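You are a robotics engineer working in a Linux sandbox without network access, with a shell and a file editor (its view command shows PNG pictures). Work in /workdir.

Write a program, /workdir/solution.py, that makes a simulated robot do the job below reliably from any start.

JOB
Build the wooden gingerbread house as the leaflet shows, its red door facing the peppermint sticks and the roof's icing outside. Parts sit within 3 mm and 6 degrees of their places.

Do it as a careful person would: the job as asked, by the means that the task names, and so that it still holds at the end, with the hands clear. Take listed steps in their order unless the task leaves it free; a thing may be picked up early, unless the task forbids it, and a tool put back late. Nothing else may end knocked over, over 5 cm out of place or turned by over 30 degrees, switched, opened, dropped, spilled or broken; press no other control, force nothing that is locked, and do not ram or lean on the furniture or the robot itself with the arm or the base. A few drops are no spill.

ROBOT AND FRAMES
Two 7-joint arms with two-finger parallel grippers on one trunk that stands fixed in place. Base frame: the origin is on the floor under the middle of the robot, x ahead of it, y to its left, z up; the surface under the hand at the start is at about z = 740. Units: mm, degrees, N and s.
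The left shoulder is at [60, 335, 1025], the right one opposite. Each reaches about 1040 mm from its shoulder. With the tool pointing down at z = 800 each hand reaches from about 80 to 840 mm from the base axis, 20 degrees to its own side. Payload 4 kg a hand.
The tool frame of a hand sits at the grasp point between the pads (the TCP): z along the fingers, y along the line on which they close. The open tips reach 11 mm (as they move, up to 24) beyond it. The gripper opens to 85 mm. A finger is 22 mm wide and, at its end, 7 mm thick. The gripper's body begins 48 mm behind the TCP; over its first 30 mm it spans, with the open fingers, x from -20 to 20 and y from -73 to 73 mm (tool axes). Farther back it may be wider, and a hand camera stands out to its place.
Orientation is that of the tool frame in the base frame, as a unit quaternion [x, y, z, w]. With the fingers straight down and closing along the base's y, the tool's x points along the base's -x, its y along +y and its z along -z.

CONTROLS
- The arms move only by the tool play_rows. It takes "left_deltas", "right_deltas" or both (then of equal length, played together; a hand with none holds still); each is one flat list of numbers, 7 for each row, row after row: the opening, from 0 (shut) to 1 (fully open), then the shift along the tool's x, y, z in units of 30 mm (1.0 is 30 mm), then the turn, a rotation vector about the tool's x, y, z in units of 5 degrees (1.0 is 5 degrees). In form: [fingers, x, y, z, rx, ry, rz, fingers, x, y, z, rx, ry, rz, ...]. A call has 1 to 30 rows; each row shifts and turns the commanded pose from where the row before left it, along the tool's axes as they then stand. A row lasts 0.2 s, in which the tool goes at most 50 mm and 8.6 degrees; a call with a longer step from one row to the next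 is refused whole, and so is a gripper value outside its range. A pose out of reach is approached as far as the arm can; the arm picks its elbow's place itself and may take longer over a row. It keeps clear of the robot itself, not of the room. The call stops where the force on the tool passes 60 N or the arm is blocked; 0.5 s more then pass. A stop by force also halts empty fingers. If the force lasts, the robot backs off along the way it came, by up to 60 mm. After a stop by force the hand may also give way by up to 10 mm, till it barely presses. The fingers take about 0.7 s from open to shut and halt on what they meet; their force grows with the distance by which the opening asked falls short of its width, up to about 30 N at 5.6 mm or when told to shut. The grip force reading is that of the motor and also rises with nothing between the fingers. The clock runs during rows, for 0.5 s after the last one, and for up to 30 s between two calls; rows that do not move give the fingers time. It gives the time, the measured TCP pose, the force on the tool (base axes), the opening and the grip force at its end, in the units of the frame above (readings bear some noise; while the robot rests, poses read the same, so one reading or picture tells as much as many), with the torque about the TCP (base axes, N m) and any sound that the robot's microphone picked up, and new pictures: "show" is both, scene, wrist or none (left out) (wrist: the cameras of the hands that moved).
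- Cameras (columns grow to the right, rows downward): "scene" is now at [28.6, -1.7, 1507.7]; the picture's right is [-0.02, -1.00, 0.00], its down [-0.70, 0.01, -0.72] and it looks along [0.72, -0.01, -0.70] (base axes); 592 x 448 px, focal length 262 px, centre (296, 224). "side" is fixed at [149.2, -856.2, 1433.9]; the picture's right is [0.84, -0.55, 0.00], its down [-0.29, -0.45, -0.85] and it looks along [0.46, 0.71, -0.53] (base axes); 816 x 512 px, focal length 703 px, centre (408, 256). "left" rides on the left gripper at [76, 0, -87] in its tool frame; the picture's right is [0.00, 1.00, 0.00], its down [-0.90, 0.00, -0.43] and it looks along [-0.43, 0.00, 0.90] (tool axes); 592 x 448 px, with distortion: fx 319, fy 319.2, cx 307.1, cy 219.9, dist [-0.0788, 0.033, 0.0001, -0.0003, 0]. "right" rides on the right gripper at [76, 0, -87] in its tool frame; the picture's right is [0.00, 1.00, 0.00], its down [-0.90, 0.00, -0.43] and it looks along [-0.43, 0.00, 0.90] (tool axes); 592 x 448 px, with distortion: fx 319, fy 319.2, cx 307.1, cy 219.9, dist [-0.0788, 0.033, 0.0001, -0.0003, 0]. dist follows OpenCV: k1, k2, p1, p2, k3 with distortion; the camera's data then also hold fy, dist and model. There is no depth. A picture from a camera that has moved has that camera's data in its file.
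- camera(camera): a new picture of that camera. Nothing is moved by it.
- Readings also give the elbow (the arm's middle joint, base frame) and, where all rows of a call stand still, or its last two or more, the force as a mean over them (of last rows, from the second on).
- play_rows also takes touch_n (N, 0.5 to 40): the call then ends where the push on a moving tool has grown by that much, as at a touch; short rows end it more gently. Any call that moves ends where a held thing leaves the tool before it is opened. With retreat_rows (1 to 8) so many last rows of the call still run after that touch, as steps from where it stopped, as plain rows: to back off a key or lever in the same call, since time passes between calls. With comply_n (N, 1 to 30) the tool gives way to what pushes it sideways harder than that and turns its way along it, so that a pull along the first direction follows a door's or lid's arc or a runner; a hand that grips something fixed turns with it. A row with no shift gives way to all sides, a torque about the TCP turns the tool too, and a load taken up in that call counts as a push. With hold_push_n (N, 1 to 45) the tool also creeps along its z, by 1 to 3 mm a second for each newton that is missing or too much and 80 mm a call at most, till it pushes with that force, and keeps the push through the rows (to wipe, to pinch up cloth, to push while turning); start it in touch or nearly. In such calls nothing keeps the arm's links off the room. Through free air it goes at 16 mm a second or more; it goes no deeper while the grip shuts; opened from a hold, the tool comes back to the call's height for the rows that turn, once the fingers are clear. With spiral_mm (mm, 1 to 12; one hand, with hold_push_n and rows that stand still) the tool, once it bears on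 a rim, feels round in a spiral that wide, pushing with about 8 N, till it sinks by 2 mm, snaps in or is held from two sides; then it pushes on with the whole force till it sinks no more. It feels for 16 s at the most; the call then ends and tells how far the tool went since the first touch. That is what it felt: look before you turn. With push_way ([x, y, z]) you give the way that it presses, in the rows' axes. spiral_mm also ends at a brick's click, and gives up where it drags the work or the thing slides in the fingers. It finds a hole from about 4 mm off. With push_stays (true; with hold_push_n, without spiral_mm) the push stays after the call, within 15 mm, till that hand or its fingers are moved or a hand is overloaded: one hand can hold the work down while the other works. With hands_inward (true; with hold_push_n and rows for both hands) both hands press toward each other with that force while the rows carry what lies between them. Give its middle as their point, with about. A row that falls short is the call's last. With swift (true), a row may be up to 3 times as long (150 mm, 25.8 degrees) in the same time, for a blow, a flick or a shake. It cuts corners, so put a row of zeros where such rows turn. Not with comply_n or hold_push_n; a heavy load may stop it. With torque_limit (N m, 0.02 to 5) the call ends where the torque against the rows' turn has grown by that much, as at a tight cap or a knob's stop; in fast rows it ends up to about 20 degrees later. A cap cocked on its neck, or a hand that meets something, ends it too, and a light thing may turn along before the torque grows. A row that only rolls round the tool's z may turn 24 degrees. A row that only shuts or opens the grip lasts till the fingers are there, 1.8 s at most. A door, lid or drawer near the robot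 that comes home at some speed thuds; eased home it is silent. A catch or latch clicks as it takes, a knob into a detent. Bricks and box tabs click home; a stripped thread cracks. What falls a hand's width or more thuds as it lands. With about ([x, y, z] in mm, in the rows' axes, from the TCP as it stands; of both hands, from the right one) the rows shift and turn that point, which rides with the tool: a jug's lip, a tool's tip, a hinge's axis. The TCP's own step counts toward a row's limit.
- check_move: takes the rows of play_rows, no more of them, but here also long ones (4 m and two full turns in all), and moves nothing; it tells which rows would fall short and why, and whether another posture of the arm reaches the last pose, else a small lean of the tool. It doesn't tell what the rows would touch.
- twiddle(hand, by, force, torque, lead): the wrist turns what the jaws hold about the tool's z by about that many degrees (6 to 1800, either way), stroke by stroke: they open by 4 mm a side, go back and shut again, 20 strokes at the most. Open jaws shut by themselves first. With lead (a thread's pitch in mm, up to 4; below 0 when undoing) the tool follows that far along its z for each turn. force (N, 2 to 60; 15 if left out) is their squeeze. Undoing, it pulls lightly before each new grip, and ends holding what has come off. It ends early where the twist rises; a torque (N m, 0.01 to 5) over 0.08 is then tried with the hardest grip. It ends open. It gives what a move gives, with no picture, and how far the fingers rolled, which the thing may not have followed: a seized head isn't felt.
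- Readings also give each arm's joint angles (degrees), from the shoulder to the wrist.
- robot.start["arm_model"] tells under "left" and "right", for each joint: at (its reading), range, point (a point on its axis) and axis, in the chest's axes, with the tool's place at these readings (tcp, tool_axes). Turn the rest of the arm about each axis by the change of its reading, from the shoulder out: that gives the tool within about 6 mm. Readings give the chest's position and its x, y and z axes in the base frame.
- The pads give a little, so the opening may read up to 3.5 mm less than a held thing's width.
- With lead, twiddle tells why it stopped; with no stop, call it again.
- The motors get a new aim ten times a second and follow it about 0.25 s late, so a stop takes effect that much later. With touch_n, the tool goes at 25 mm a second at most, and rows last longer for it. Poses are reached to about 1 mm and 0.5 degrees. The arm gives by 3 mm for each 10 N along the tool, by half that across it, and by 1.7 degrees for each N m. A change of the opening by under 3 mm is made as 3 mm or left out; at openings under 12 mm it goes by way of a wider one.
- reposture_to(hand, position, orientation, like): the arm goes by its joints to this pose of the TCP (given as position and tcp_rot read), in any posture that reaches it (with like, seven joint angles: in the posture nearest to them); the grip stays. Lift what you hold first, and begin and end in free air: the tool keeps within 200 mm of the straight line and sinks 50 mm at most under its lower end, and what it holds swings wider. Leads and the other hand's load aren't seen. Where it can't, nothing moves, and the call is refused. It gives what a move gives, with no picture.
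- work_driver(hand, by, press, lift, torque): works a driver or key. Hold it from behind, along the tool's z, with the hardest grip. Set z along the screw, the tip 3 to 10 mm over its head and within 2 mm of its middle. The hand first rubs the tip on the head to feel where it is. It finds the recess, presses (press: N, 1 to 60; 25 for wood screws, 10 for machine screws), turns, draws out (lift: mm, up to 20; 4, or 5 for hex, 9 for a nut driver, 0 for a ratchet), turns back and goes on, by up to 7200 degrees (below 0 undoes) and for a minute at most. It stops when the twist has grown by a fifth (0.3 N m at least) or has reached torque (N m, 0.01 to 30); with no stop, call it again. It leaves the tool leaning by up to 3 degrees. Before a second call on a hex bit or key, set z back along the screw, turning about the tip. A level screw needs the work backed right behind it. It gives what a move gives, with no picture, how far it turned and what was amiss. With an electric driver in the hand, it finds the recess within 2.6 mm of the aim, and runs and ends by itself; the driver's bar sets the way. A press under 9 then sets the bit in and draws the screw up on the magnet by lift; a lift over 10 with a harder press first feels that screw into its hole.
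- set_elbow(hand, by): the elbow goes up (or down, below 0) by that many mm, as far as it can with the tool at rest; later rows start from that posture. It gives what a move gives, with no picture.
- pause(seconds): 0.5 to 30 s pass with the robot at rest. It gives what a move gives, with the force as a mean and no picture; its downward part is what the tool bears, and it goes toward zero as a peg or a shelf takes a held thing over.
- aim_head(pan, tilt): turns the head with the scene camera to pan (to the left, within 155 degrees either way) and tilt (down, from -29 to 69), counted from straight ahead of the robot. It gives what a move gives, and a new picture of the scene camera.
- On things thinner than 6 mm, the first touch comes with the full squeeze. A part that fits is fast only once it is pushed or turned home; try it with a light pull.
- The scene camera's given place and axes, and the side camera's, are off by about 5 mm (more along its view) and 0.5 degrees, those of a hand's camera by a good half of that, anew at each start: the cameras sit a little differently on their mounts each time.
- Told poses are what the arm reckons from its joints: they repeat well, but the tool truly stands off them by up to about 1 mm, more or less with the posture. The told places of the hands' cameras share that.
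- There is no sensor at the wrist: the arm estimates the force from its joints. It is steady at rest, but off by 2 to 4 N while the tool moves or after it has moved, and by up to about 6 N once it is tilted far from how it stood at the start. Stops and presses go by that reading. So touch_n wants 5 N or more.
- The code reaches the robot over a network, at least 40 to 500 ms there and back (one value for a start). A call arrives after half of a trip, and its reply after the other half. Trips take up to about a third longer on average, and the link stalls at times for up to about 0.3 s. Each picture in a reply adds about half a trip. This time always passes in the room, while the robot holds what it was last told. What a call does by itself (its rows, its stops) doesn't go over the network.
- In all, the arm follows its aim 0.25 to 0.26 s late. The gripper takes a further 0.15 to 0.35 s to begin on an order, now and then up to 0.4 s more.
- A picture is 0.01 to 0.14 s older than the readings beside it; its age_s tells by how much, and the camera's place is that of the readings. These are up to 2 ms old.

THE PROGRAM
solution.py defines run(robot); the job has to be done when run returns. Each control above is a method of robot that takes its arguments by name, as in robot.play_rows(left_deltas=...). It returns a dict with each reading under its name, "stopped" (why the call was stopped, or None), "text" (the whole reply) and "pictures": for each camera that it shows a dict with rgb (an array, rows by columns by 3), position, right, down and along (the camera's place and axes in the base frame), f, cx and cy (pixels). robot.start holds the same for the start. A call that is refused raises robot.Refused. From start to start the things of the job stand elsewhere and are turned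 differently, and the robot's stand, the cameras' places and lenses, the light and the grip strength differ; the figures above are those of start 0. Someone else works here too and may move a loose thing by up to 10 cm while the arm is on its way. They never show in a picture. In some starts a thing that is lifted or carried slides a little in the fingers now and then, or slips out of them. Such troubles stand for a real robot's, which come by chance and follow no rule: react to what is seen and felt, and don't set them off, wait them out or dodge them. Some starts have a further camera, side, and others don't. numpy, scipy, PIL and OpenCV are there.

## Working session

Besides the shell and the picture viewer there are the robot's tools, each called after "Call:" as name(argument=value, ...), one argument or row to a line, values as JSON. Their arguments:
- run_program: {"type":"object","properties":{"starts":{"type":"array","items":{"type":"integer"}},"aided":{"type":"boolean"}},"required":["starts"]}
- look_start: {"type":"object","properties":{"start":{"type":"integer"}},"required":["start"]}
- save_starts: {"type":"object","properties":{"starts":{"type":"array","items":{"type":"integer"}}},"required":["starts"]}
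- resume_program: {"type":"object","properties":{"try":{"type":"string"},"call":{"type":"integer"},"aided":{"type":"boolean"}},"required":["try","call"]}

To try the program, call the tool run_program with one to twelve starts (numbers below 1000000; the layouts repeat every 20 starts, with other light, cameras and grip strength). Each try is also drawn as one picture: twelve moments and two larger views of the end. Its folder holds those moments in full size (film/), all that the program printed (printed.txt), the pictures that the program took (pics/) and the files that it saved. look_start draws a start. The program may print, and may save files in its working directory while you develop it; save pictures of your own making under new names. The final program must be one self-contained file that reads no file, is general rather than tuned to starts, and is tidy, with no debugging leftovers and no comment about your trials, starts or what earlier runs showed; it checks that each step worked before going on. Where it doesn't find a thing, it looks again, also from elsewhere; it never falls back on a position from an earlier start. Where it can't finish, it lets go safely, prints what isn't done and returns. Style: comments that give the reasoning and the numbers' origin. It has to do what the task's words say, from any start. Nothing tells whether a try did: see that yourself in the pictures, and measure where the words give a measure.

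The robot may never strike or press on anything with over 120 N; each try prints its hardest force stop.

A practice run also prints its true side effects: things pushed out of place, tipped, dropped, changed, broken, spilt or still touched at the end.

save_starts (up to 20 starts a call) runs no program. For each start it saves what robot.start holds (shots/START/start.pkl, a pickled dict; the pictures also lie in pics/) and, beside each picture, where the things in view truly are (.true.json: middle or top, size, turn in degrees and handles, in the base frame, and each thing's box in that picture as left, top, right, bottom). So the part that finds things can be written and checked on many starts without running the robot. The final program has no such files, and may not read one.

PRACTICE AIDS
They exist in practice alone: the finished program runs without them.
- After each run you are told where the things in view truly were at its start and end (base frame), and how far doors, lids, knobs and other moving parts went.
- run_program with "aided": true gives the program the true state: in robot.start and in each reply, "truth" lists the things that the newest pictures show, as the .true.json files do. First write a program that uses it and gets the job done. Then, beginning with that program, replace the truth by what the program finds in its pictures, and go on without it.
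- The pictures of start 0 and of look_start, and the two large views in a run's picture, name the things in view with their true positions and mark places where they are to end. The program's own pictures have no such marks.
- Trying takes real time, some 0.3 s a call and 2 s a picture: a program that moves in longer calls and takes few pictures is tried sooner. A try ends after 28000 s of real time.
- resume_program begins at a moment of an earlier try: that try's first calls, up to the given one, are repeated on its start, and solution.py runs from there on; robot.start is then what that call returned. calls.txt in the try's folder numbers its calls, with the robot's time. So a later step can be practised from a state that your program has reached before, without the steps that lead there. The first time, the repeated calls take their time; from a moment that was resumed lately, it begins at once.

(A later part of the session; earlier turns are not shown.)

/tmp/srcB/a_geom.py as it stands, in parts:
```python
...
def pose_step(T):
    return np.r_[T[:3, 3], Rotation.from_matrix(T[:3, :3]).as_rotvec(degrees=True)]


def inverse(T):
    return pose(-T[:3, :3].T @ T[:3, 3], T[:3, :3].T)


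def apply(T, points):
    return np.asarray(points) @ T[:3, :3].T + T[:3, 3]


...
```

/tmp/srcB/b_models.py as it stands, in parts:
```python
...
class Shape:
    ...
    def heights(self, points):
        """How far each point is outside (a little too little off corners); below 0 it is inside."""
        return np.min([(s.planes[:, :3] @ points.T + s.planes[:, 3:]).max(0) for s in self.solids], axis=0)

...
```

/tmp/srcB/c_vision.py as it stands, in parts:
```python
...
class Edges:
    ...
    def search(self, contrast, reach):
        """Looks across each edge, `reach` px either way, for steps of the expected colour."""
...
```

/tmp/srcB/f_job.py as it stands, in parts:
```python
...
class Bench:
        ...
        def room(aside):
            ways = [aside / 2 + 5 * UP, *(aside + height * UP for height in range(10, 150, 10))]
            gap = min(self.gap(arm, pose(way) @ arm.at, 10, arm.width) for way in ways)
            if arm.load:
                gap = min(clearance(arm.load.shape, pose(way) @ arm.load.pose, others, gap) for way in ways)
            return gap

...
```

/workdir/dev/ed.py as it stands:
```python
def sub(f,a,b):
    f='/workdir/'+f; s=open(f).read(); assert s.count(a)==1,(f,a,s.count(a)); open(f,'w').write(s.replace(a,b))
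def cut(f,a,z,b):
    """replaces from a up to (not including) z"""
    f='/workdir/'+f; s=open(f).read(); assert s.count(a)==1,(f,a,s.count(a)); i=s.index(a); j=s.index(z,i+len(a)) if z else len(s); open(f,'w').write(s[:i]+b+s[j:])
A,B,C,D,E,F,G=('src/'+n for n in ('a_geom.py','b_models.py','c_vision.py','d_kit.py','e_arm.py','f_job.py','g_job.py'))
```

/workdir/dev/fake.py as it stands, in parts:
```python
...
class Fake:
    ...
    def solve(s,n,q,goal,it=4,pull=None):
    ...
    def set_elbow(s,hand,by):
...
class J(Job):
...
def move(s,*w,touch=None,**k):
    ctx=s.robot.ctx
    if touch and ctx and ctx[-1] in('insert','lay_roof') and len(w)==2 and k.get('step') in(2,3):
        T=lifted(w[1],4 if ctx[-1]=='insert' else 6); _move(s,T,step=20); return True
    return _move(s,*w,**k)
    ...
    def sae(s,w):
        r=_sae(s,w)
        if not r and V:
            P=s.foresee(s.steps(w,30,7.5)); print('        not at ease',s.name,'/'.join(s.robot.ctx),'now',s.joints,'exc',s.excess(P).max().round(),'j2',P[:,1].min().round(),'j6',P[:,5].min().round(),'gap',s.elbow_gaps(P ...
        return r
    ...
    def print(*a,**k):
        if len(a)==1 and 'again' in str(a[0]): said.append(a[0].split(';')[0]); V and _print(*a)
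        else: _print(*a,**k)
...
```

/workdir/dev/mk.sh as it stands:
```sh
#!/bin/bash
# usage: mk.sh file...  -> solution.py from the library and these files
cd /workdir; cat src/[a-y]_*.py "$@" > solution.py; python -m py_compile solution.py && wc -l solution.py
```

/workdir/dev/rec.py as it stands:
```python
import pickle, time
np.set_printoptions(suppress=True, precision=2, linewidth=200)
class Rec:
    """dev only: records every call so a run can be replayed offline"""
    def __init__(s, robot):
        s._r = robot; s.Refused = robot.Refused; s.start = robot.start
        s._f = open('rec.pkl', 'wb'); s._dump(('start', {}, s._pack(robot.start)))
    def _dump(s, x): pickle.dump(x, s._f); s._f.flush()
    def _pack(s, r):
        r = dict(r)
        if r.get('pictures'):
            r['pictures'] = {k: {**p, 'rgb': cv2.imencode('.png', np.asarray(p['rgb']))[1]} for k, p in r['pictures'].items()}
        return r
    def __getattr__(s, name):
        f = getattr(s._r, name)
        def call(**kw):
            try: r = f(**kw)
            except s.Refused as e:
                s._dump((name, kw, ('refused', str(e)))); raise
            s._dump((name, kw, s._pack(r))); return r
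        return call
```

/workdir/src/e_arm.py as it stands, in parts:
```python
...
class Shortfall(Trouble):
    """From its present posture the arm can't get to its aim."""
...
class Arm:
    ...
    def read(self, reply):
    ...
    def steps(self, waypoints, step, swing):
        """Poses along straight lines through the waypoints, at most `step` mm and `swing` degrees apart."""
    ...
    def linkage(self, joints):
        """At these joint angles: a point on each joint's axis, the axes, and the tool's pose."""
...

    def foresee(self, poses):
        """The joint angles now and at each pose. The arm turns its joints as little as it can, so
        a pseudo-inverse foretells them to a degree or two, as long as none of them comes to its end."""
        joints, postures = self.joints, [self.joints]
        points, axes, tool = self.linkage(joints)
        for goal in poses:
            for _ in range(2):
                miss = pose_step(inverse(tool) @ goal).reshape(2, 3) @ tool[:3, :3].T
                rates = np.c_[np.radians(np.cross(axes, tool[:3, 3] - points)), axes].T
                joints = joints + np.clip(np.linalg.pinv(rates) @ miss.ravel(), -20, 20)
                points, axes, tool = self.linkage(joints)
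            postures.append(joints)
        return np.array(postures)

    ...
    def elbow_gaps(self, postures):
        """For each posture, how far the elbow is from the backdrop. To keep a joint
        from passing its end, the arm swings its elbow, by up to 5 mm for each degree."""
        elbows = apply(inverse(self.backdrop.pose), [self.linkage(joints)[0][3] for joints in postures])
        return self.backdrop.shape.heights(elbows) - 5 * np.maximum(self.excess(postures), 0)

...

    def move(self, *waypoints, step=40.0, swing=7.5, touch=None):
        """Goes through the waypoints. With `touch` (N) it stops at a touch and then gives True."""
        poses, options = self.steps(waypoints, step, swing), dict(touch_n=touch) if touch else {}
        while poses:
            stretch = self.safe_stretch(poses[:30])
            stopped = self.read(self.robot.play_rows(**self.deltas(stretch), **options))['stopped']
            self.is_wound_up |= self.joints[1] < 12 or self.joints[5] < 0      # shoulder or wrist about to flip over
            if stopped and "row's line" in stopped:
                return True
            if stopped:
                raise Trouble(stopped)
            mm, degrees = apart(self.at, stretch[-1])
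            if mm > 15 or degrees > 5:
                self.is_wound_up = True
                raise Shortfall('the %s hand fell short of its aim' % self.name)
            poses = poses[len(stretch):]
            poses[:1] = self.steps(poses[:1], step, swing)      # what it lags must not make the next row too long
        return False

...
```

```bash
sleep 575; wc -l /tmp/f_old.txt /tmp/f_B.txt; cat > /tmp/sum.py <<'E'
import sys,re,ast,collections
files=sys.argv[1:]; L=[[l for l in open(f) if l[0].isdigit()] for f in files]; n=min(map(len,L))
for f,ls in zip(files,L):
    c=collections.Counter(); rows=0
    for l in ls[:n]:
        ds=re.findall(r'\{[^}]*\}',l); ev,calls,said=map(ast.literal_eval,ds)
        for k in ev: c[k]+=1
        for k in said: c[re.sub(r'(left |right )|(red|green|yellow|window|door) ','',k)]+=1
        c['FAIL']+='FAIL' in l; rows+=int(re.search(r'rows (\d+)',l)[1]); c['reposture']+=calls.get('reposture',0)
    print(f,n,'rows',rows//n,dict(c))
E
python /tmp/sum.py /tmp/f_old.txt /tmp/f_B.txt; grep -v ' ok {} ' /tmp/f_B.txt | cut -c1-420; grep 'cannot\|nowhere\|finger' /tmp/f_B.txt | cut -c1-300
```

```text
  125 /tmp/f_old.txt
   79 /tmp/f_B.txt
  204 total
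/tmp/f_old.txt 79 rows 354 {'FAIL': 2, 'reposture': 61, 'the tree had to be moved clear': 1, 'the gumdrop had to be moved clear': 6, 'limit': 15, 'shoulder': 5, 'short': 1, 'the hand fell short of its aim': 1, 'flip': 14, 'the elbow would meet the wall': 3, 'the hand cannot get out of the way': 1, 'the roof panel had to be moved clear': 1, 'the stick had to be moved clear': 1, 'no finger gets at the roof panel': 1}
/tmp/f_B.txt 79 rows 344 {'FAIL': 0, 'reposture': 12, 'the tree had to be moved clear': 2, 'the gumdrop had to be moved clear': 8, 'the roof panel had to be moved clear': 1, 'limit': 2, 'the stick had to be moved clear': 1}
65 [ 399. -100.] right stick ok {'limit': 1} rows 852 {'check': 40, 'play': 77, 'reposture': 3} {'the right stick had to be moved clear': 3} 301s
72 [499. 100.] right stick ok {'limit': 2} rows 372 {'check': 17, 'play': 43} {} 9s
```

```bash
cd /workdir; V=1 python dev/fake.py /tmp/srcB 72 73 | cut -c1-220 | head -40; grep FAIL /tmp/f_old.txt | cut -c1-400
```

```text
   close_views ['right', 'right stick'] [-41.  34. -55.  80.  28.  80.  76.] [-16.  35. -53.  78.  28.  80.  53.]
        not at ease right close_views now [ 10.  41. -63.  94.  60.  68.  92.] exc 18.0 j2 40.0 j6 68.0 gap 398.0 goal [627. 148. 950.] 90
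     ! limit right close_views [ 35.  68. -44.   2.  44. 108.  53.]
     ! limit right close_views [ 19.  64. -40.  37.  36.  86. -42.]
   fetch ['right stick'] [-41.  34. -55.  80.  28.  80.  76.] [ 19.  64. -40.  37.  36.  86. -42.]
        not at ease right fetch now [ 19.  64. -40.  37.  36.  86. -42.] exc 37.0 j2 51.0 j6 86.0 gap 205.0 goal [630.  -2. 776.] 28
   hand_over ['right'] [-41.  34. -55.  80.  28.  80.  76.] [ -0.  59. -52.  76.  45.  52.   7.]
   hand_over ['left'] [-30.  61. -81. 113.  40.  27. 134.] [-22.  43. -71.  78.  40.  87.  43.]
   insert ['right', 'right stick'] [-39.  32. -50.  80.  25.  79.  79.] [  0.  61. -69.  95.  44.  16.  29.]
   inspect [] [-39.  32. -50.  80.  25.  79.  79.] [ 21.  52. -60.  90.  63.  68.  83.]
        not at ease right inspect now [ 42.  61. -47.  19.  42. 106.  34.] exc -2.0 j2 61.0 j6 106.0 gap 455.0 goal [583. 100. 941.] 180
72 [499. 100.] right stick ok {'limit': 2} rows 372 {'check': 17, 'play': 43} {} 10s
49 [399. -50.] red gumdrop FAIL the red gumdrop gave trouble too often {'limit': 1, 'flip': 2} rows 474 {'check': 39, 'play': 69, 'elbow': 7, 'reposture': 18} {'the red gumdrop had to be moved clear': 1, 'the left elbow would meet the wall': 1, 'the right hand cannot get out of the way': 14} 48s
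70 [449. -50.] right roof panel FAIL the right roof panel gave trouble too often {'limit': 2} rows 1337 {'check': 90, 'play': 103, 'elbow': 24, 'reposture': 4} {'the left elbow would meet the wall': 4, 'no finger gets at the right roof panel': 12} 442s
94 [399. -50.] green gumdrop FAIL the green gumdrop gave trouble too often {'short': 16, 'shoulder': 15, 'limit': 15} rows 1250 {'check': 109, 'play': 93, 'reposture': 16} {'the right hand fell short of its aim': 16} 8s
99 [499.   0.] right tree FAIL the right tree gave trouble too often {'short': 15, 'limit': 16} rows 1674 {'check': 137, 'play': 113, 'reposture': 15} {'the right tree had to be moved clear': 1, 'the left hand fell short of its aim': 15} 11s
```

```bash
cd /workdir; pkill -f 'fake.py keep/src_036'; dev/mk.sh dev/rec.py dev/dbg.py dev/mid.py
```

```text
2279 solution.py
```

Call:
resume_program(
  try="036_start179",
  call=445,
)

```text
start 179: the program ran to its end; ended at 935 s after 166 calls; force stops 0; side effects: none; picture: runs/042_start179/film.png
truly, at the start (base frame, mm): door gable middle [462.0, 150.0, 825.0], turned -90.0 degrees; window gable middle [514.0, 150.0, 825.0], turned -90.0 degrees; side wall panel middle [414.0, 150.0, 799.0], turned -90.0 degrees; side wall panel middle [364.0, 150.0, 799.0], turned -90.0 degrees; roof panel middle [517.0, -350.0, 801.0], turned -90.0 degrees; roof panel middle [467.0, -350.0, 801.0], turned -90.0 degrees; chimney middle [404.0, -350.0, 792.0], turned -90.0 degrees; fir tree middle [309.0, 190.0, 802.0], turned -90.0 degrees; fir tree middle [309.0, 110.0, 802.0], turned -90.0 degrees; peppermint stick middle [364.0, -295.0, 790.0], turned -90.0 degrees; peppermint stick middle [364.0, -405.0, 790.0], turned -90.0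 degrees; red gumdrop middle [309.0, -405.0, 777.0], turned -90.0 degrees; yellow gumdrop middle [309.0, -295.0, 777.0], turned -90.0 degrees; green gumdrop middle [309.0, -350.0, 777.0], turned -90.0 degrees; slotted block middle [409.0, -350.0, 763.0], turned -90.0 degrees; snow base middle [399.0, -100.0, 764.0], turned -90.0 degrees
truly, at the end (base frame, mm): door gable middle [383.0, -100.0, 827.0], turned -90.0 degrees; window gable middle [474.0, -100.0, 827.0], turned -90.0 degrees; side wall panel middle [429.0, -150.0, 801.0], turned -180.0 degrees; side wall panel middle [429.0, -50.0, 801.0], turned -180.0 degrees; roof panel middle [430.0, -67.0, 865.0], turned 180.0 degrees; roof panel middle [430.0, -133.0, 865.0], turned 0.0 degrees; chimney middle [429.0, -100.0, 902.0], turned -90.0 degrees; fir tree middle [377.0, -198.0, 804.0], turned -90.0 degrees; fir tree middle [377.0, -2.0, 804.0], turned -89.0 degrees; peppermint stick middle [352.0, -68.0, 792.0], turned -1.0 degrees; peppermint stick middle [352.0, -132.0, 792.0], turned 0.0 degrees; red gumdrop middle [323.0, -20.0, 779.0], turned -30.0 degrees; yellow gumdrop middle [319.0, -100.0, 779.0], turned 0.0 degrees; green gumdrop middle [323.0, -180.0, 779.0], turned 15.0 degrees; slotted block middle [409.0, -350.0, 763.0], turned -90.0 degrees; slotted block middle [409.0, 150.0, 763.0], turned -90.0 degrees
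The house is built.
time 935 calls 166
```

View /workdir/runs/042_start179/film.png

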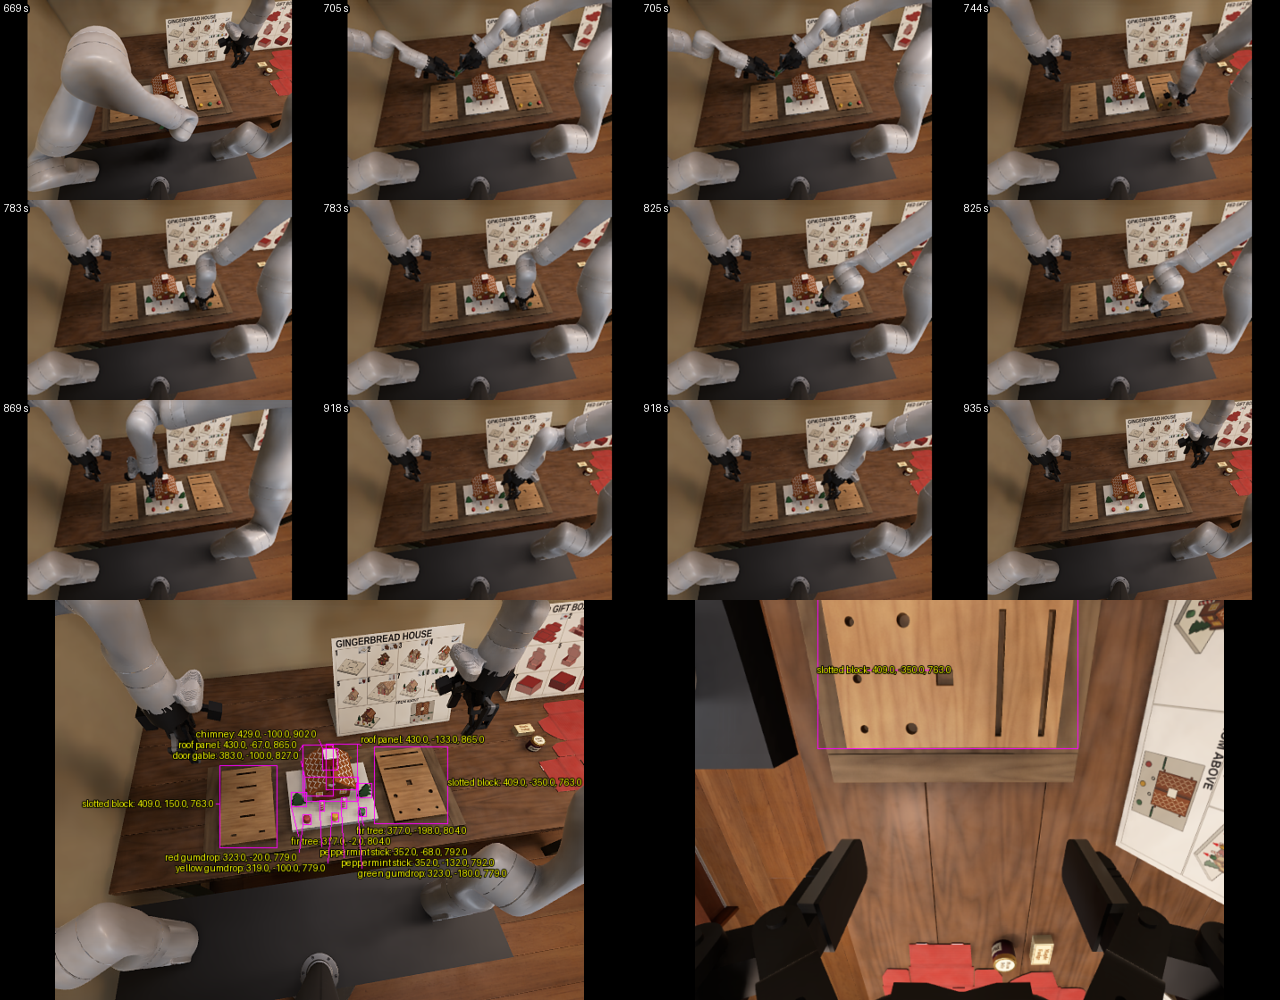

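```bash
cd /workdir; grep -v ' fit ' runs/042_start179/log.txt | head -50 | cut -c1-200; python /tmp/sum.py /tmp/f_old.txt /tmp/f_B.txt;  grep -v ' ok {} ' /tmp/f_B.txt | cut -c1-420; grep 'cannot\|nowhere\|finger' /tmp/f_B.txt | cut -c1-300
```

```text
[0 671] calibrate right
[0 671] MOUNT right [ 1.73  0.99  1.23 -0.11  0.24  0.16] base [399.18 -99.83 773.56   0.02   0.    -0.3 ] worst 1.2 [200. 200. 200.]
[0 671] calibrate left
[0 671] MOUNT left [-1.32  0.18 -1.36  0.09 -0.08 -0.12] base [397.1  -98.62 773.65   0.     0.02   0.37] worst 2.1 [200. 200. 200.]
[0 671]    best right tree match 0.77 n 618 at [236.   -71.12 751.26] tilt 102 
[0 671]    best right tree match 0.77 n 618 at [236.   -71.13 751.26] tilt 102 
[0 671] tree 0.7686084142394822 [216.75 -71.08 797.4 ]
[0 671] hand_over left
[6 688]    move left   at [498.52  74.79 907.58] err [-0.37 -0.11 -0.12] 0.31 w 16.0 q [-19  40 -36 106 -37  39 -69]
[8 694]    move right   at [ 498.5  -54.1 1007.4] err [-0.55  0.16  0.32] 0.29 w 26.5 q [-20  32 -41  98 -31  49   5]
[12 696]    best right tree match 0.80 n 147 at [495.5   32.52 921.96] tilt 46 
[13 697]    move right   at [497.37 -20.   972.77] err [ 0.48  0.31 -0.05] 0.19 w 26.5 q [-16  37 -41  99 -32  43   7]
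[15 698]    GRASP w 6/26 tip [ 0. -0. 34.] yaw -179 lean [46.  1.] placing
[15 698] take right right tree
[16 699]    move right   at [495.77 -20.08 972.75] err [ 0.35  0.38 -0.46] 0.48 w 26.5 q [-16  37 -41  99 -32  42   7]
[17 701]    move right 10  at [494.57   4.52 949.05] err [-0.2  -0.1   0.25] 0.31 w 26.5 q [-12  39 -40 100 -32  37   6]
[18 702]    move right 10  at [494.77  11.82 941.85] err [0.19 0.04 0.02] 0.25 w 26.5 q [-10  40 -40 100 -32  36   6]
[19 704]    move right   at [494.87  11.82 941.85] err [0.1 0.  0. ] 0.16 w 6.1 q [-10  40 -40 100 -32  36   6]
[20 705]    move left   at [496.99  75.81 908.01] err [ 0.11 -0.08  0.1 ] 0.24 w 34.0 q [-19  40 -36 106 -37  38 -69]
[21 707]    move left   at [496.69  93.11 925.71] err [-0.46 -0.34 -0.01] 0.00 w 34.0 q [-21  38 -35 105 -37  42 -70]
[22 708]    move left   at [497.11 129.5  961.02] err [ 0.09  1.11 -0.12] 0.16 w 34.0 q [-26  34 -34 103 -35  51 -70]
[26 710] measure_hold right
[28 717]    move left   at [ 430.17  209.76 1015.02] err [-0.67 -0.18  1.37] 0.47 w 34.0 q [-29  25 -67  97  25  74  46]
[28 717] insert right right tree
[30 723]    move right   at [ 371.46 -209.39  922.32] err [ 0.62 -0.6  -0.95] 0.53 w 6.1 q [-11  18 -42 116  16  52  51]
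[33 726]    move right   at [ 371.45 -208.95  864.24] err [-0.45  0.05 -0.23] 0.41 w 6.1 q [ -8  25 -38 121  24  42  43]
[34 727]    move right   at [ 378.45 -198.45  864.54] err [ 0.87 -0.02  0.06] 0.31 w 6.1 q [ -5  26 -38 119  25  43  41]
[34 727] look_at_load right
[36 728]   -> look_at_load 0.5960633876838983
[37 730]    move right 8  at [ 377.46 -197.81  846.81] err [ 0.12  0.65 -0.1 ] 0.41 w 6.1 q [ -4  28 -36 121  27  40  40]
[38 732]    move right 8 TOUCH at [ 377.96 -197.61  832.31] err [0.62 0.85 6.  ] 0.46 w 6.1 q [ -2  30 -34 121  28  38  38]
[39 733]    move right   at [ 377.26 -198.31  832.31] err [-0.7 -0.7  0. ] 0.26 w 25.8 q [ -2  30 -34 121  28  38  38]
[40 734]    move right   at [ 377.86 -197.11  882.71] err [0.18 0.21 0.41] 0.20 w 25.8 q [ -6  24 -39 117  22  47  44]
[42 736] verify right right tree
[42 736]   -> verify True
[42 736] pick red gumdrop
[44 739]    move right   at [ 306.83 -390.46  979.57] err [-0.81 -0.39 -0.6 ] 0.26 w 36.0 q [-33  -3 -31 123  12  59  85]
[46 740]    GRASP w 21/36 tip [ 0. -1.  6.] yaw -90 lean [-12.   0.] placing
[46 740] take right red gumdrop
[47 741]    move right   at [ 309.59 -392.28  845.54] err [-0.17 -0.38  0.54] 0.21 w 36.0 q [-24  18 -29 138  39  34  52]
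[48 744]    move right 10  at [ 309.69 -398.18  810.74] err [-0.03  0.98 -0.02] 0.29 w 36.0 q [-18  24 -21 140  51  27  40]
[49 745]    move right 10  at [ 309.79 -401.98  800.84] err [ 0.08 -0.74 -0.14] 0.34 w 36.0 q [-16  26 -18 141  56  25  36]
[50 746]    move right   at [ 309.89 -401.98  800.94] err [0.1 0.  0.1] 0.36 w 20.7 q [-16  26 -19 141  55  24  37]
[51 747]    move right   at [ 309.59 -401.78  820.84] err [-0.3  0.2 -0.1] 0.00 w 20.7 q [-21  22 -24 140  48  28  45]
[51 747] insert right red gumdrop
[54 756]    move right   at [311.79 -11.48 836.84] err [-0.25 -0.55 -0.22] 0.36 w 20.7 q [ 31  39 -44 111  49  54  46]
[57 758]    move right   at [311.24 -11.16 836.87] err [ 0.08 -0.12  0.04] 0.35 w 20.7 q [ 31  38 -44 112  50  53  45]
[58 759]    move right   at [320.94 -18.16 836.77] err [ 0.24  0.16 -0.06] 0.26 w 20.7 q [ 29  38 -44 111  50  53  47]
[58 759] look_at_load right
[60 760]   -> look_at_load -1.1532951328537138
/tmp/f_old.txt 85 rows 354 {'FAIL': 2, 'reposture': 69, 'the tree had to be moved clear': 2, 'the gumdrop had to be moved clear': 6, 'limit': 18, 'shoulder': 6, 'short': 1, 'the hand fell short of its aim': 1, 'flip': 16, 'the elbow would meet the wall': 4, 'the hand cannot get out of the way': 1, 'the roof panel had to be moved clear': 1, 'the stick had to be moved clear': 1, 'no finger gets at the roof panel': 1}
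/tmp/f_B.txt 85 rows 343 {'FAIL': 0, 'reposture': 13, 'the tree had to be moved clear': 3, 'the gumdrop had to be moved clear': 8, 'the roof panel had to be moved clear': 1, 'limit': 2, 'the stick had to be moved clear': 1}
65 [ 399. -100.] right stick ok {'limit': 1} rows 852 {'check': 40, 'play': 77, 'reposture': 3} {'the right stick had to be moved clear': 3} 301s
72 [499. 100.] right stick ok {'limit': 2} rows 372 {'check': 17, 'play': 43} {} 9s
```

```bash
cd /workdir; tail -3 /tmp/f_B.txt | cut -c1-250; grep '^8[5-7] ' /tmp/f_old.txt | cut -c1-300; V=1 timeout 200 python dev/fake.py /tmp/srcB 85 86 | cut -c1-220 | head -60
```

```text
82 [499. 100.] left tree ok {} rows 497 {'check': 20, 'play': 45} {'the left tree had to be moved clear': 1} 6s
83 [499. -50.] left stick ok {} rows 341 {'check': 13, 'play': 34} {} 9s
84 [449.  50.] right wall ok {} rows 271 {'check': 13, 'play': 31} {} 5s
85 [ 499. -100.] green gumdrop ok {} rows 223 {'check': 10, 'play': 23, 'elbow': 2} {} 5s
86 [499.  50.] right wall ok {} rows 281 {'check': 14, 'play': 31} {} 4s
87 [449.   0.] window gable ok {} rows 254 {'check': 13, 'play': 31} {} 2s
   close_views ['left', 'green gumdrop'] [-16.  35. -53.  78.  28.  80.  53.] [-41.  34. -55.  80.  28.  80.  76.]
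   fetch ['green gumdrop'] [  6.  50. -23.  73.   9.  78. -28.] [-41.  34. -55.  80.  28.  80.  76.]
        not at ease left fetch now [  6.  50. -23.  73.   9.  78. -28.] exc -21.0 j2 41.0 j6 55.0 gap -34.0 goal [484. 168. 801.] 62
        not at ease left fetch now [  6.  50. -23.  73.   9.  78. -28.] exc -21.0 j2 42.0 j6 59.0 gap -30.0 goal [485. 168. 800.] 75
   drag ['left', 'green gumdrop'] [  6.  50. -23.  73.   9.  78. -28.] [-41.  34. -55.  80.  28.  80.  76.]
        not at ease left fetch/drag now [  6.  50. -23.  73.   9.  78. -28.] exc -5.0 j2 43.0 j6 78.0 gap 67.0 goal [476. 193. 802.] 90
the green gumdrop had to be moved clear; trying again
   inspect [] [ 41.  42. -29. 124.  79.  66. -42.] [-41.  34. -55.  80.  28.  80.  76.]
        not at ease left inspect now [ 43.  60. -42.  19.  37. 105.  35.] exc 19.0 j2 60.0 j6 105.0 gap 371.0 goal [ 583. -100.  941.] 180
   close_views ['left', 'green gumdrop'] [ 33.  54. -31.  42.  25.  89. -53.] [-41.  34. -55.  80.  28.  80.  76.]
   fetch ['green gumdrop'] [ -9.  46. -69. 120.  79.  58.  75.] [-41.  34. -55.  80.  28.  80.  76.]
        not at ease left fetch now [ -9.  46. -69. 120.  79.  58.  75.] exc -25.0 j2 36.0 j6 58.0 gap -34.0 goal [484. 141. 801.] 62
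        not at ease left fetch now [ -9.  46. -69. 120.  79.  58.  75.] exc -25.0 j2 36.0 j6 58.0 gap -35.0 goal [485. 141. 800.] 75
   drag ['left', 'green gumdrop'] [ -9.  46. -69. 120.  79.  58.  75.] [-41.  34. -55.  80.  28.  80.  76.]
the green gumdrop had to be moved clear; trying again
   inspect [] [-12.  57. -73.  96.  57.  72. 107.] [-41.  34. -55.  80.  28.  80.  76.]
        not at ease left inspect now [ 42.  61. -51.  19.  45. 106.  33.] exc 13.0 j2 61.0 j6 106.0 gap 398.0 goal [ 583. -100.  941.] 180
   close_views ['left', 'green gumdrop'] [ 30.  56. -42.  41.  34.  91. -56.] [-41.  34. -55.  80.  28.  80.  76.]
        not at ease left close_views now [  8.  56. -60.  89.  55.  86.  10.] exc -19.0 j2 45.0 j6 73.0 gap 83.0 goal [426. 137. 854.] 0
        not at ease left close_views now [  8.  56. -60.  89.  55.  86.  10.] exc -18.0 j2 47.0 j6 84.0 gap 80.0 goal [452. 137. 859.] 0
        not at ease left close_views now [  8.  56. -60.  89.  55.  86.  10.] exc -18.0 j2 44.0 j6 75.0 gap 88.0 goal [390. 137. 889.] 0
        not at ease left close_views now [  8.  56. -60.  89.  55.  86.  10.] exc -18.0 j2 47.0 j6 86.0 gap 79.0 goal [430. 137. 904.] 0
   fetch ['green gumdrop'] [-15.  45. -99. 128.  68.  77.  66.] [-41.  34. -55.  80.  28.  80.  76.]
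        not at ease left fetch now [-15.  45. -99. 128.  68.  77.  66.] exc -17.0 j2 42.0 j6 69.0 gap -31.0 goal [462. 154. 800.] 75
        not at ease left fetch now [-15.  45. -99. 128.  68.  77.  66.] exc -17.0 j2 42.0 j6 68.0 gap -29.0 goal [461. 155. 801.] 62
   drag ['left', 'green gumdrop'] [-15.  45. -99. 128.  68.  77.  66.] [-41.  34. -55.  80.  28.  80.  76.]
        not at ease left fetch/drag now [-15.  45. -99. 128.  68.  77.  66.] exc 47.0 j2 43.0 j6 77.0 gap 98.0 goal [468. 108. 817.] 0
        not at ease left fetch/drag now [-15.  45. -99. 128.  68.  77.  66.] exc 26.0 j2 43.0 j6 77.0 gap 98.0 goal [468. 108. 817.] 180
        not at ease left fetch/drag now [-15.  45. -99. 128.  68.  77.  66.] exc -17.0 j2 42.0 j6 68.0 gap -35.0 goal [478. 129. 817.] 90
        not at ease left fetch/drag now [-15.  45. -99. 128.  68.  77.  66.] exc 8.0 j2 43.0 j6 77.0 gap 28.0 goal [483. 124. 812.] 90
        not at ease left fetch/drag now [-15.  45. -99. 128.  68.  77.  66.] exc -17.0 j2 42.0 j6 75.0 gap -32.0 goal [481. 133. 813.] 90
the green gumdrop had to be moved clear; trying again
   inspect [] [  8.  53. -56.  93.  54.  86.  11.] [-41.  34. -55.  80.  28.  80.  76.]
        not at ease left inspect now [ 41.  63. -64.  18.  57. 108.  32.] exc 23.0 j2 62.0 j6 108.0 gap 389.0 goal [ 583. -100.  941.] 180
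   close_views ['left', 'green gumdrop'] [ 27.  59. -57.  41.  46.  94. -60.] [-41.  34. -55.  80.  28.  80.  76.]
        not at ease left close_views now [ -3.  63. -75.  96.  65.  94.   5.] exc -12.0 j2 53.0 j6 92.0 gap 33.0 goal [426. 191. 854.] 0
        not at ease left close_views now [ -3.  63. -75.  96.  65.  94.   5.] exc -10.0 j2 53.0 j6 94.0 gap 30.0 goal [452. 191. 859.] 0
        not at ease left close_views now [ -3.  63. -75.  96.  65.  94.   5.] exc -12.0 j2 53.0 j6 94.0 gap 41.0 goal [390. 191. 889.] 0
        not at ease left close_views now [ -3.  63. -75.  96.  65.  94.   5.] exc -10.0 j2 53.0 j6 94.0 gap 33.0 goal [430. 191. 904.] 0
        not at ease left close_views now [ -3.  63. -75.  96.  65.  94.   5.] exc -12.0 j2 53.0 j6 94.0 gap 57.0 goal [348. 191. 931.] 0
        not at ease left close_views now [ -3.  63. -75.  96.  65.  94.   5.] exc -10.0 j2 53.0 j6 94.0 gap 38.0 goal [405. 191. 958.] 0
        not at ease left close_views now [ -3.  63. -75.  96.  65.  94.   5.] exc -12.0 j2 52.0 j6 94.0 gap 78.0 goal [305. 191. 973.] 0
        not at ease left close_views now [ -3.  63. -75.  96.  65.  94.   5.] exc -7.0 j2 53.0 j6 94.0 gap 46.0 goal [ 379.  191. 1013.] 0
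        not at ease left close_views now [ -3.  63. -75.  96.  65.  94.   5.] exc -12.0 j2 31.0 j6 38.0 gap 40.0 goal [453. 218. 854.] 270
   fetch ['green gumdrop'] [ -10.   36.  -44.  107.   32.   50. -139.] [-41.  34. -55.  80.  28.  80.  76.]
        not at ease left fetch now [ -10.   36.  -44.  107.   32.   50. -139.] exc -20.0 j2 27.0 j6 50.0 gap -31.0 goal [461. 209. 801.] 62
        not at ease left fetch now [ -10.   36.  -44.  107.   32.   50. -139.] exc -19.0 j2 27.0 j6 50.0 gap -32.0 goal [462. 208. 800.] 75
   drag ['left', 'green gumdrop'] [ -10.   36.  -44.  107.   32.   50. -139.] [-41.  34. -55.  80.  28.  80.  76.]
        not at ease left fetch/drag now [ -10.   36.  -44.  107.   32.   50. -139.] exc -12.0 j2 28.0 j6 50.0 gap 39.0 goal [484. 180. 808.] 0
the green gumdrop had to be moved clear; trying again
   inspect [] [-19.  48. -65. 105.  50.  62. -66.] [-41.  34. -55.  80.  28.  80.  76.]
        not at ease left inspect now [-19.  48. -65. 105.  50.  62. -66.] exc 6.0 j2 40.0 j6 62.0 gap 88.0 goal [ 583. -100.  941.] 180
        not at ease left inspect now [-19.  48. -65. 105.  50.  62. -66.] exc -22.0 j2 40.0 j6 62.0 gap 88.0 goal [ 535. -100.  962.] 180
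        not at ease left inspect now [-19.  48. -65. 105.  50.  62. -66.] exc 5.0 j2 40.0 j6 62.0 gap 88.0 goal [ 626. -100.  983.] 180
        not at ease left inspect now [-19.  48. -65. 105.  50.  62. -66.] exc -10.0 j2 40.0 j6 62.0 gap 88.0 goal [ 560. -100. 1016.] 180
        not at ease left inspect now [-19.  48. -65. 105.  50.  62. -66.] exc 27.0 j2 40.0 j6 62.0 gap 88.0 goal [ 668. -100. 1025.] 180
        not at ease left inspect now [-19.  48. -65. 105.  50.  62. -66.] exc 6.0 j2 40.0 j6 62.0 gap 88.0 goal [ 586. -100. 1070.] 180
        not at ease left inspect now [-19.  48. -65. 105.  50.  62. -66.] exc -8.0 j2 40.0 j6 62.0 gap 88.0 goal [ 499. -161. 1016.] 90
        not at ease left inspect now [-19.  48. -65. 105.  50.  62. -66.] exc 17.0 j2 40.0 j6 62.0 gap 88.0 goal [ 499. -187. 1070.] 90
        not at ease left inspect now [-19.  48. -65. 105.  50.  62. -66.] exc -21.0 j2 40.0 j6 62.0 gap 88.0 goal [ 415. -100.  941.] 0
```

```bash
cd /workdir; pkill -f 'fake.py'; python - <<'E'
exec(open('/workdir/dev/ed.py').read())
cut(E,'    def foresee(self, poses):','    def move(self','''    def solve(self, joints, goal, rise=0):
        """The joint angles at the goal, coming from these. The arm turns its joints as little as it can, so a
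        pseudo-inverse foretells them to a degree or two, as long as none of them comes to its end.
        With `rise` the elbow also goes up by so many mm, in the one way that leaves the tool at rest."""
        height = self.linkage(joints)[0][3, 2] + rise
        for _ in range(6 if rise else 2):
            points, axes, tool = self.linkage(joints)
            miss = pose_step(inverse(tool) @ goal).reshape(2, 3) @ tool[:3, :3].T
            rates = np.c_[np.radians(np.cross(axes, tool[:3, 3] - points)), axes].T
            joints = joints + np.clip(np.linalg.pinv(rates) @ miss.ravel(), -20, 20)
            if rise:
                idle = np.linalg.svd(rates)[2][-1]
                climb = np.radians(np.cross(axes[:3], points[3] - points[:3]))[:, 2] @ idle[:3]
                joints = joints + idle * np.clip((height - points[3, 2]) / climb, -8, 8)
        return joints

    def excess(self, joints):
        """How far the worst joint is past its end; below 0 if all are inside their ranges."""
        low, high = np.transpose(self.model['range'])
        return max(*joints - high, *low - joints)

    def elbow_gap(self, joints):
        """How far the elbow is from the backdrop. To keep a joint from
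        passing its end, the arm swings its elbow, by up to 5 mm for each degree."""
        elbow = apply(inverse(self.backdrop.pose), self.linkage(joints)[0][3:4])
        return self.backdrop.shape.heights(elbow)[0] - 5 * max(self.excess(joints), 0)

    def foresee(self, joints, poses):
        """The postures at these poses, for as long as the elbow has room. It is 55 mm
        in radius; where it is too near the wall already, it may at least go no nearer."""
        least, postures = min(90, self.elbow_gap(joints) - 3), []
        for goal in poses:
            joints = self.solve(joints, goal)
            if self.elbow_gap(joints) < least:
                break
            postures.append(joints)
        return postures

    def safe_stretch(self, poses):
        """As many of the poses as leave the elbow room; where there are none, the elbow is first swung up and in."""
        for _ in range(4):
            if count := len(self.foresee(self.joints, poses)):
                return poses[:count]
            self.read(self.robot.set_elbow(hand=self.name, by=40))
        self.is_wound_up = True
        raise Shortfall('the %s elbow would meet the wall' % self.name)

    def stays_at_ease(self, waypoints):
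        """Whether no joint comes to its end on this way, and neither the shoulder nor the wrist flips over;
        from such postures the arm may find no way back. Where it is strained already, it must get no worse."""
        poses, postures = [self.at, *self.steps(waypoints, 30, 7.5)], [self.joints]
        for _ in range(8):      # the elbow is swung as in safe_stretch
            postures += self.foresee(postures[-1], poses[len(postures):])
            if len(postures) == len(poses):
                strain = [max(self.excess(joints) + 3, -10 - joints[1], 8 - joints[5]) for joints in postures]
                return max(strain) <= max(0, strain[0] + 1)
            postures[-1] = self.solve(postures[-1], poses[len(postures) - 1], 40)
        return False

''')
s=open('/workdir/dev/fake.py').read()
s=s.replace("P=s.foresee(s.steps(w,30,7.5)); print(","P=np.array(list(itertools.accumulate(s.steps(w,30,7.5),s.solve,initial=s.joints))); print(").replace("s.excess(P).max().round()","round(max(map(s.excess,P)))").replace("s.elbow_gaps(P).min().round()","round(min(map(s.elbow_gap,P)))")
open('/workdir/dev/fake.py','w').write(s)
E
rm -rf /tmp/srcC; cp -r src /tmp/srcC; (python dev/fake.py /tmp/srcC 0 15 plain > /tmp/f_Cp.txt &);  for s in 85 0 2 3 7 9 10 23 33 49 94 99; do timeout 200 python dev/fake.py /tmp/srcC $s $((s+1)); done; cat /tmp/f_Cp.txt
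```

```text
85 [ 499. -100.] green gumdrop ok {} rows 223 {'check': 9, 'play': 23, 'elbow': 2} {} 4s
0 [499.  50.] left stick ok {} rows 307 {'check': 13, 'play': 36, 'elbow': 1} {} 7s
2 [499. -50.] door gable ok {} rows 266 {'check': 13, 'play': 33, 'elbow': 2} {} 2s
3 [ 499. -100.] right wall ok {} rows 319 {'check': 13, 'play': 36, 'elbow': 1} {} 4s
7 [499.  50.] left tree ok {} rows 281 {'check': 13, 'play': 34, 'elbow': 2} {} 3s
9 [449. 100.] green gumdrop ok {} rows 577 {'check': 26, 'play': 56} {'the green gumdrop had to be moved clear': 1} 37s
10 [499. 100.] left wall ok {} rows 272 {'check': 13, 'play': 32, 'elbow': 1} {} 4s
23 [399.  50.] left roof panel ok {} rows 344 {'check': 33, 'play': 34, 'reposture': 1} {} 9s
33 [499.   0.] left roof panel ok {} rows 290 {'check': 13, 'play': 32} {} 4s
49 [399. -50.] red gumdrop ok {} rows 488 {'check': 25, 'play': 55, 'elbow': 1} {'the red gumdrop had to be moved clear': 1} 38s
99 [499.   0.] right tree ok {} rows 716 {'check': 29, 'play': 59} {'the right tree had to be moved clear': 2} 8s
0 [ 399. -100.] all ok {} rows 1173 {'check': 41, 'play': 199, 'reposture': 1} {} 6s
1 [ 449. -100.] all ok {} rows 1173 {'check': 41, 'play': 199} {} 6s
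2 [ 499. -100.] all ok {} rows 1169 {'check': 41, 'play': 199} {} 6s
3 [399. -50.] all ok {} rows 1221 {'check': 44, 'play': 202, 'reposture': 4} {} 7s
4 [449. -50.] all ok {} rows 1173 {'check': 41, 'play': 199} {} 6s
5 [499. -50.] all ok {} rows 1169 {'check': 42, 'play': 199} {} 6s
6 [399.   0.] all ok {} rows 1221 {'check': 44, 'play': 202, 'reposture': 4} {} 6s
7 [449.   0.] all ok {} rows 1173 {'check': 41, 'play': 199, 'reposture': 1} {} 5s
8 [499.   0.] all ok {} rows 1164 {'check': 41, 'play': 199} {} 5s
9 [399.  50.] all ok {} rows 1188 {'check': 43, 'play': 201, 'reposture': 3} {} 6s
10 [449.  50.] all ok {} rows 1169 {'check': 41, 'play': 199, 'reposture': 1} {} 5s
11 [499.  50.] all ok {} rows 1164 {'check': 42, 'play': 199} {} 6s
12 [399. 100.] all ok {} rows 1178 {'check': 42, 'play': 200, 'reposture': 2} {} 6s
13 [449. 100.] all ok {} rows 1170 {'check': 42, 'play': 200, 'reposture': 1} {} 5s
14 [499. 100.] all ok {} rows 1168 {'check': 42, 'play': 199} {} 5s
```

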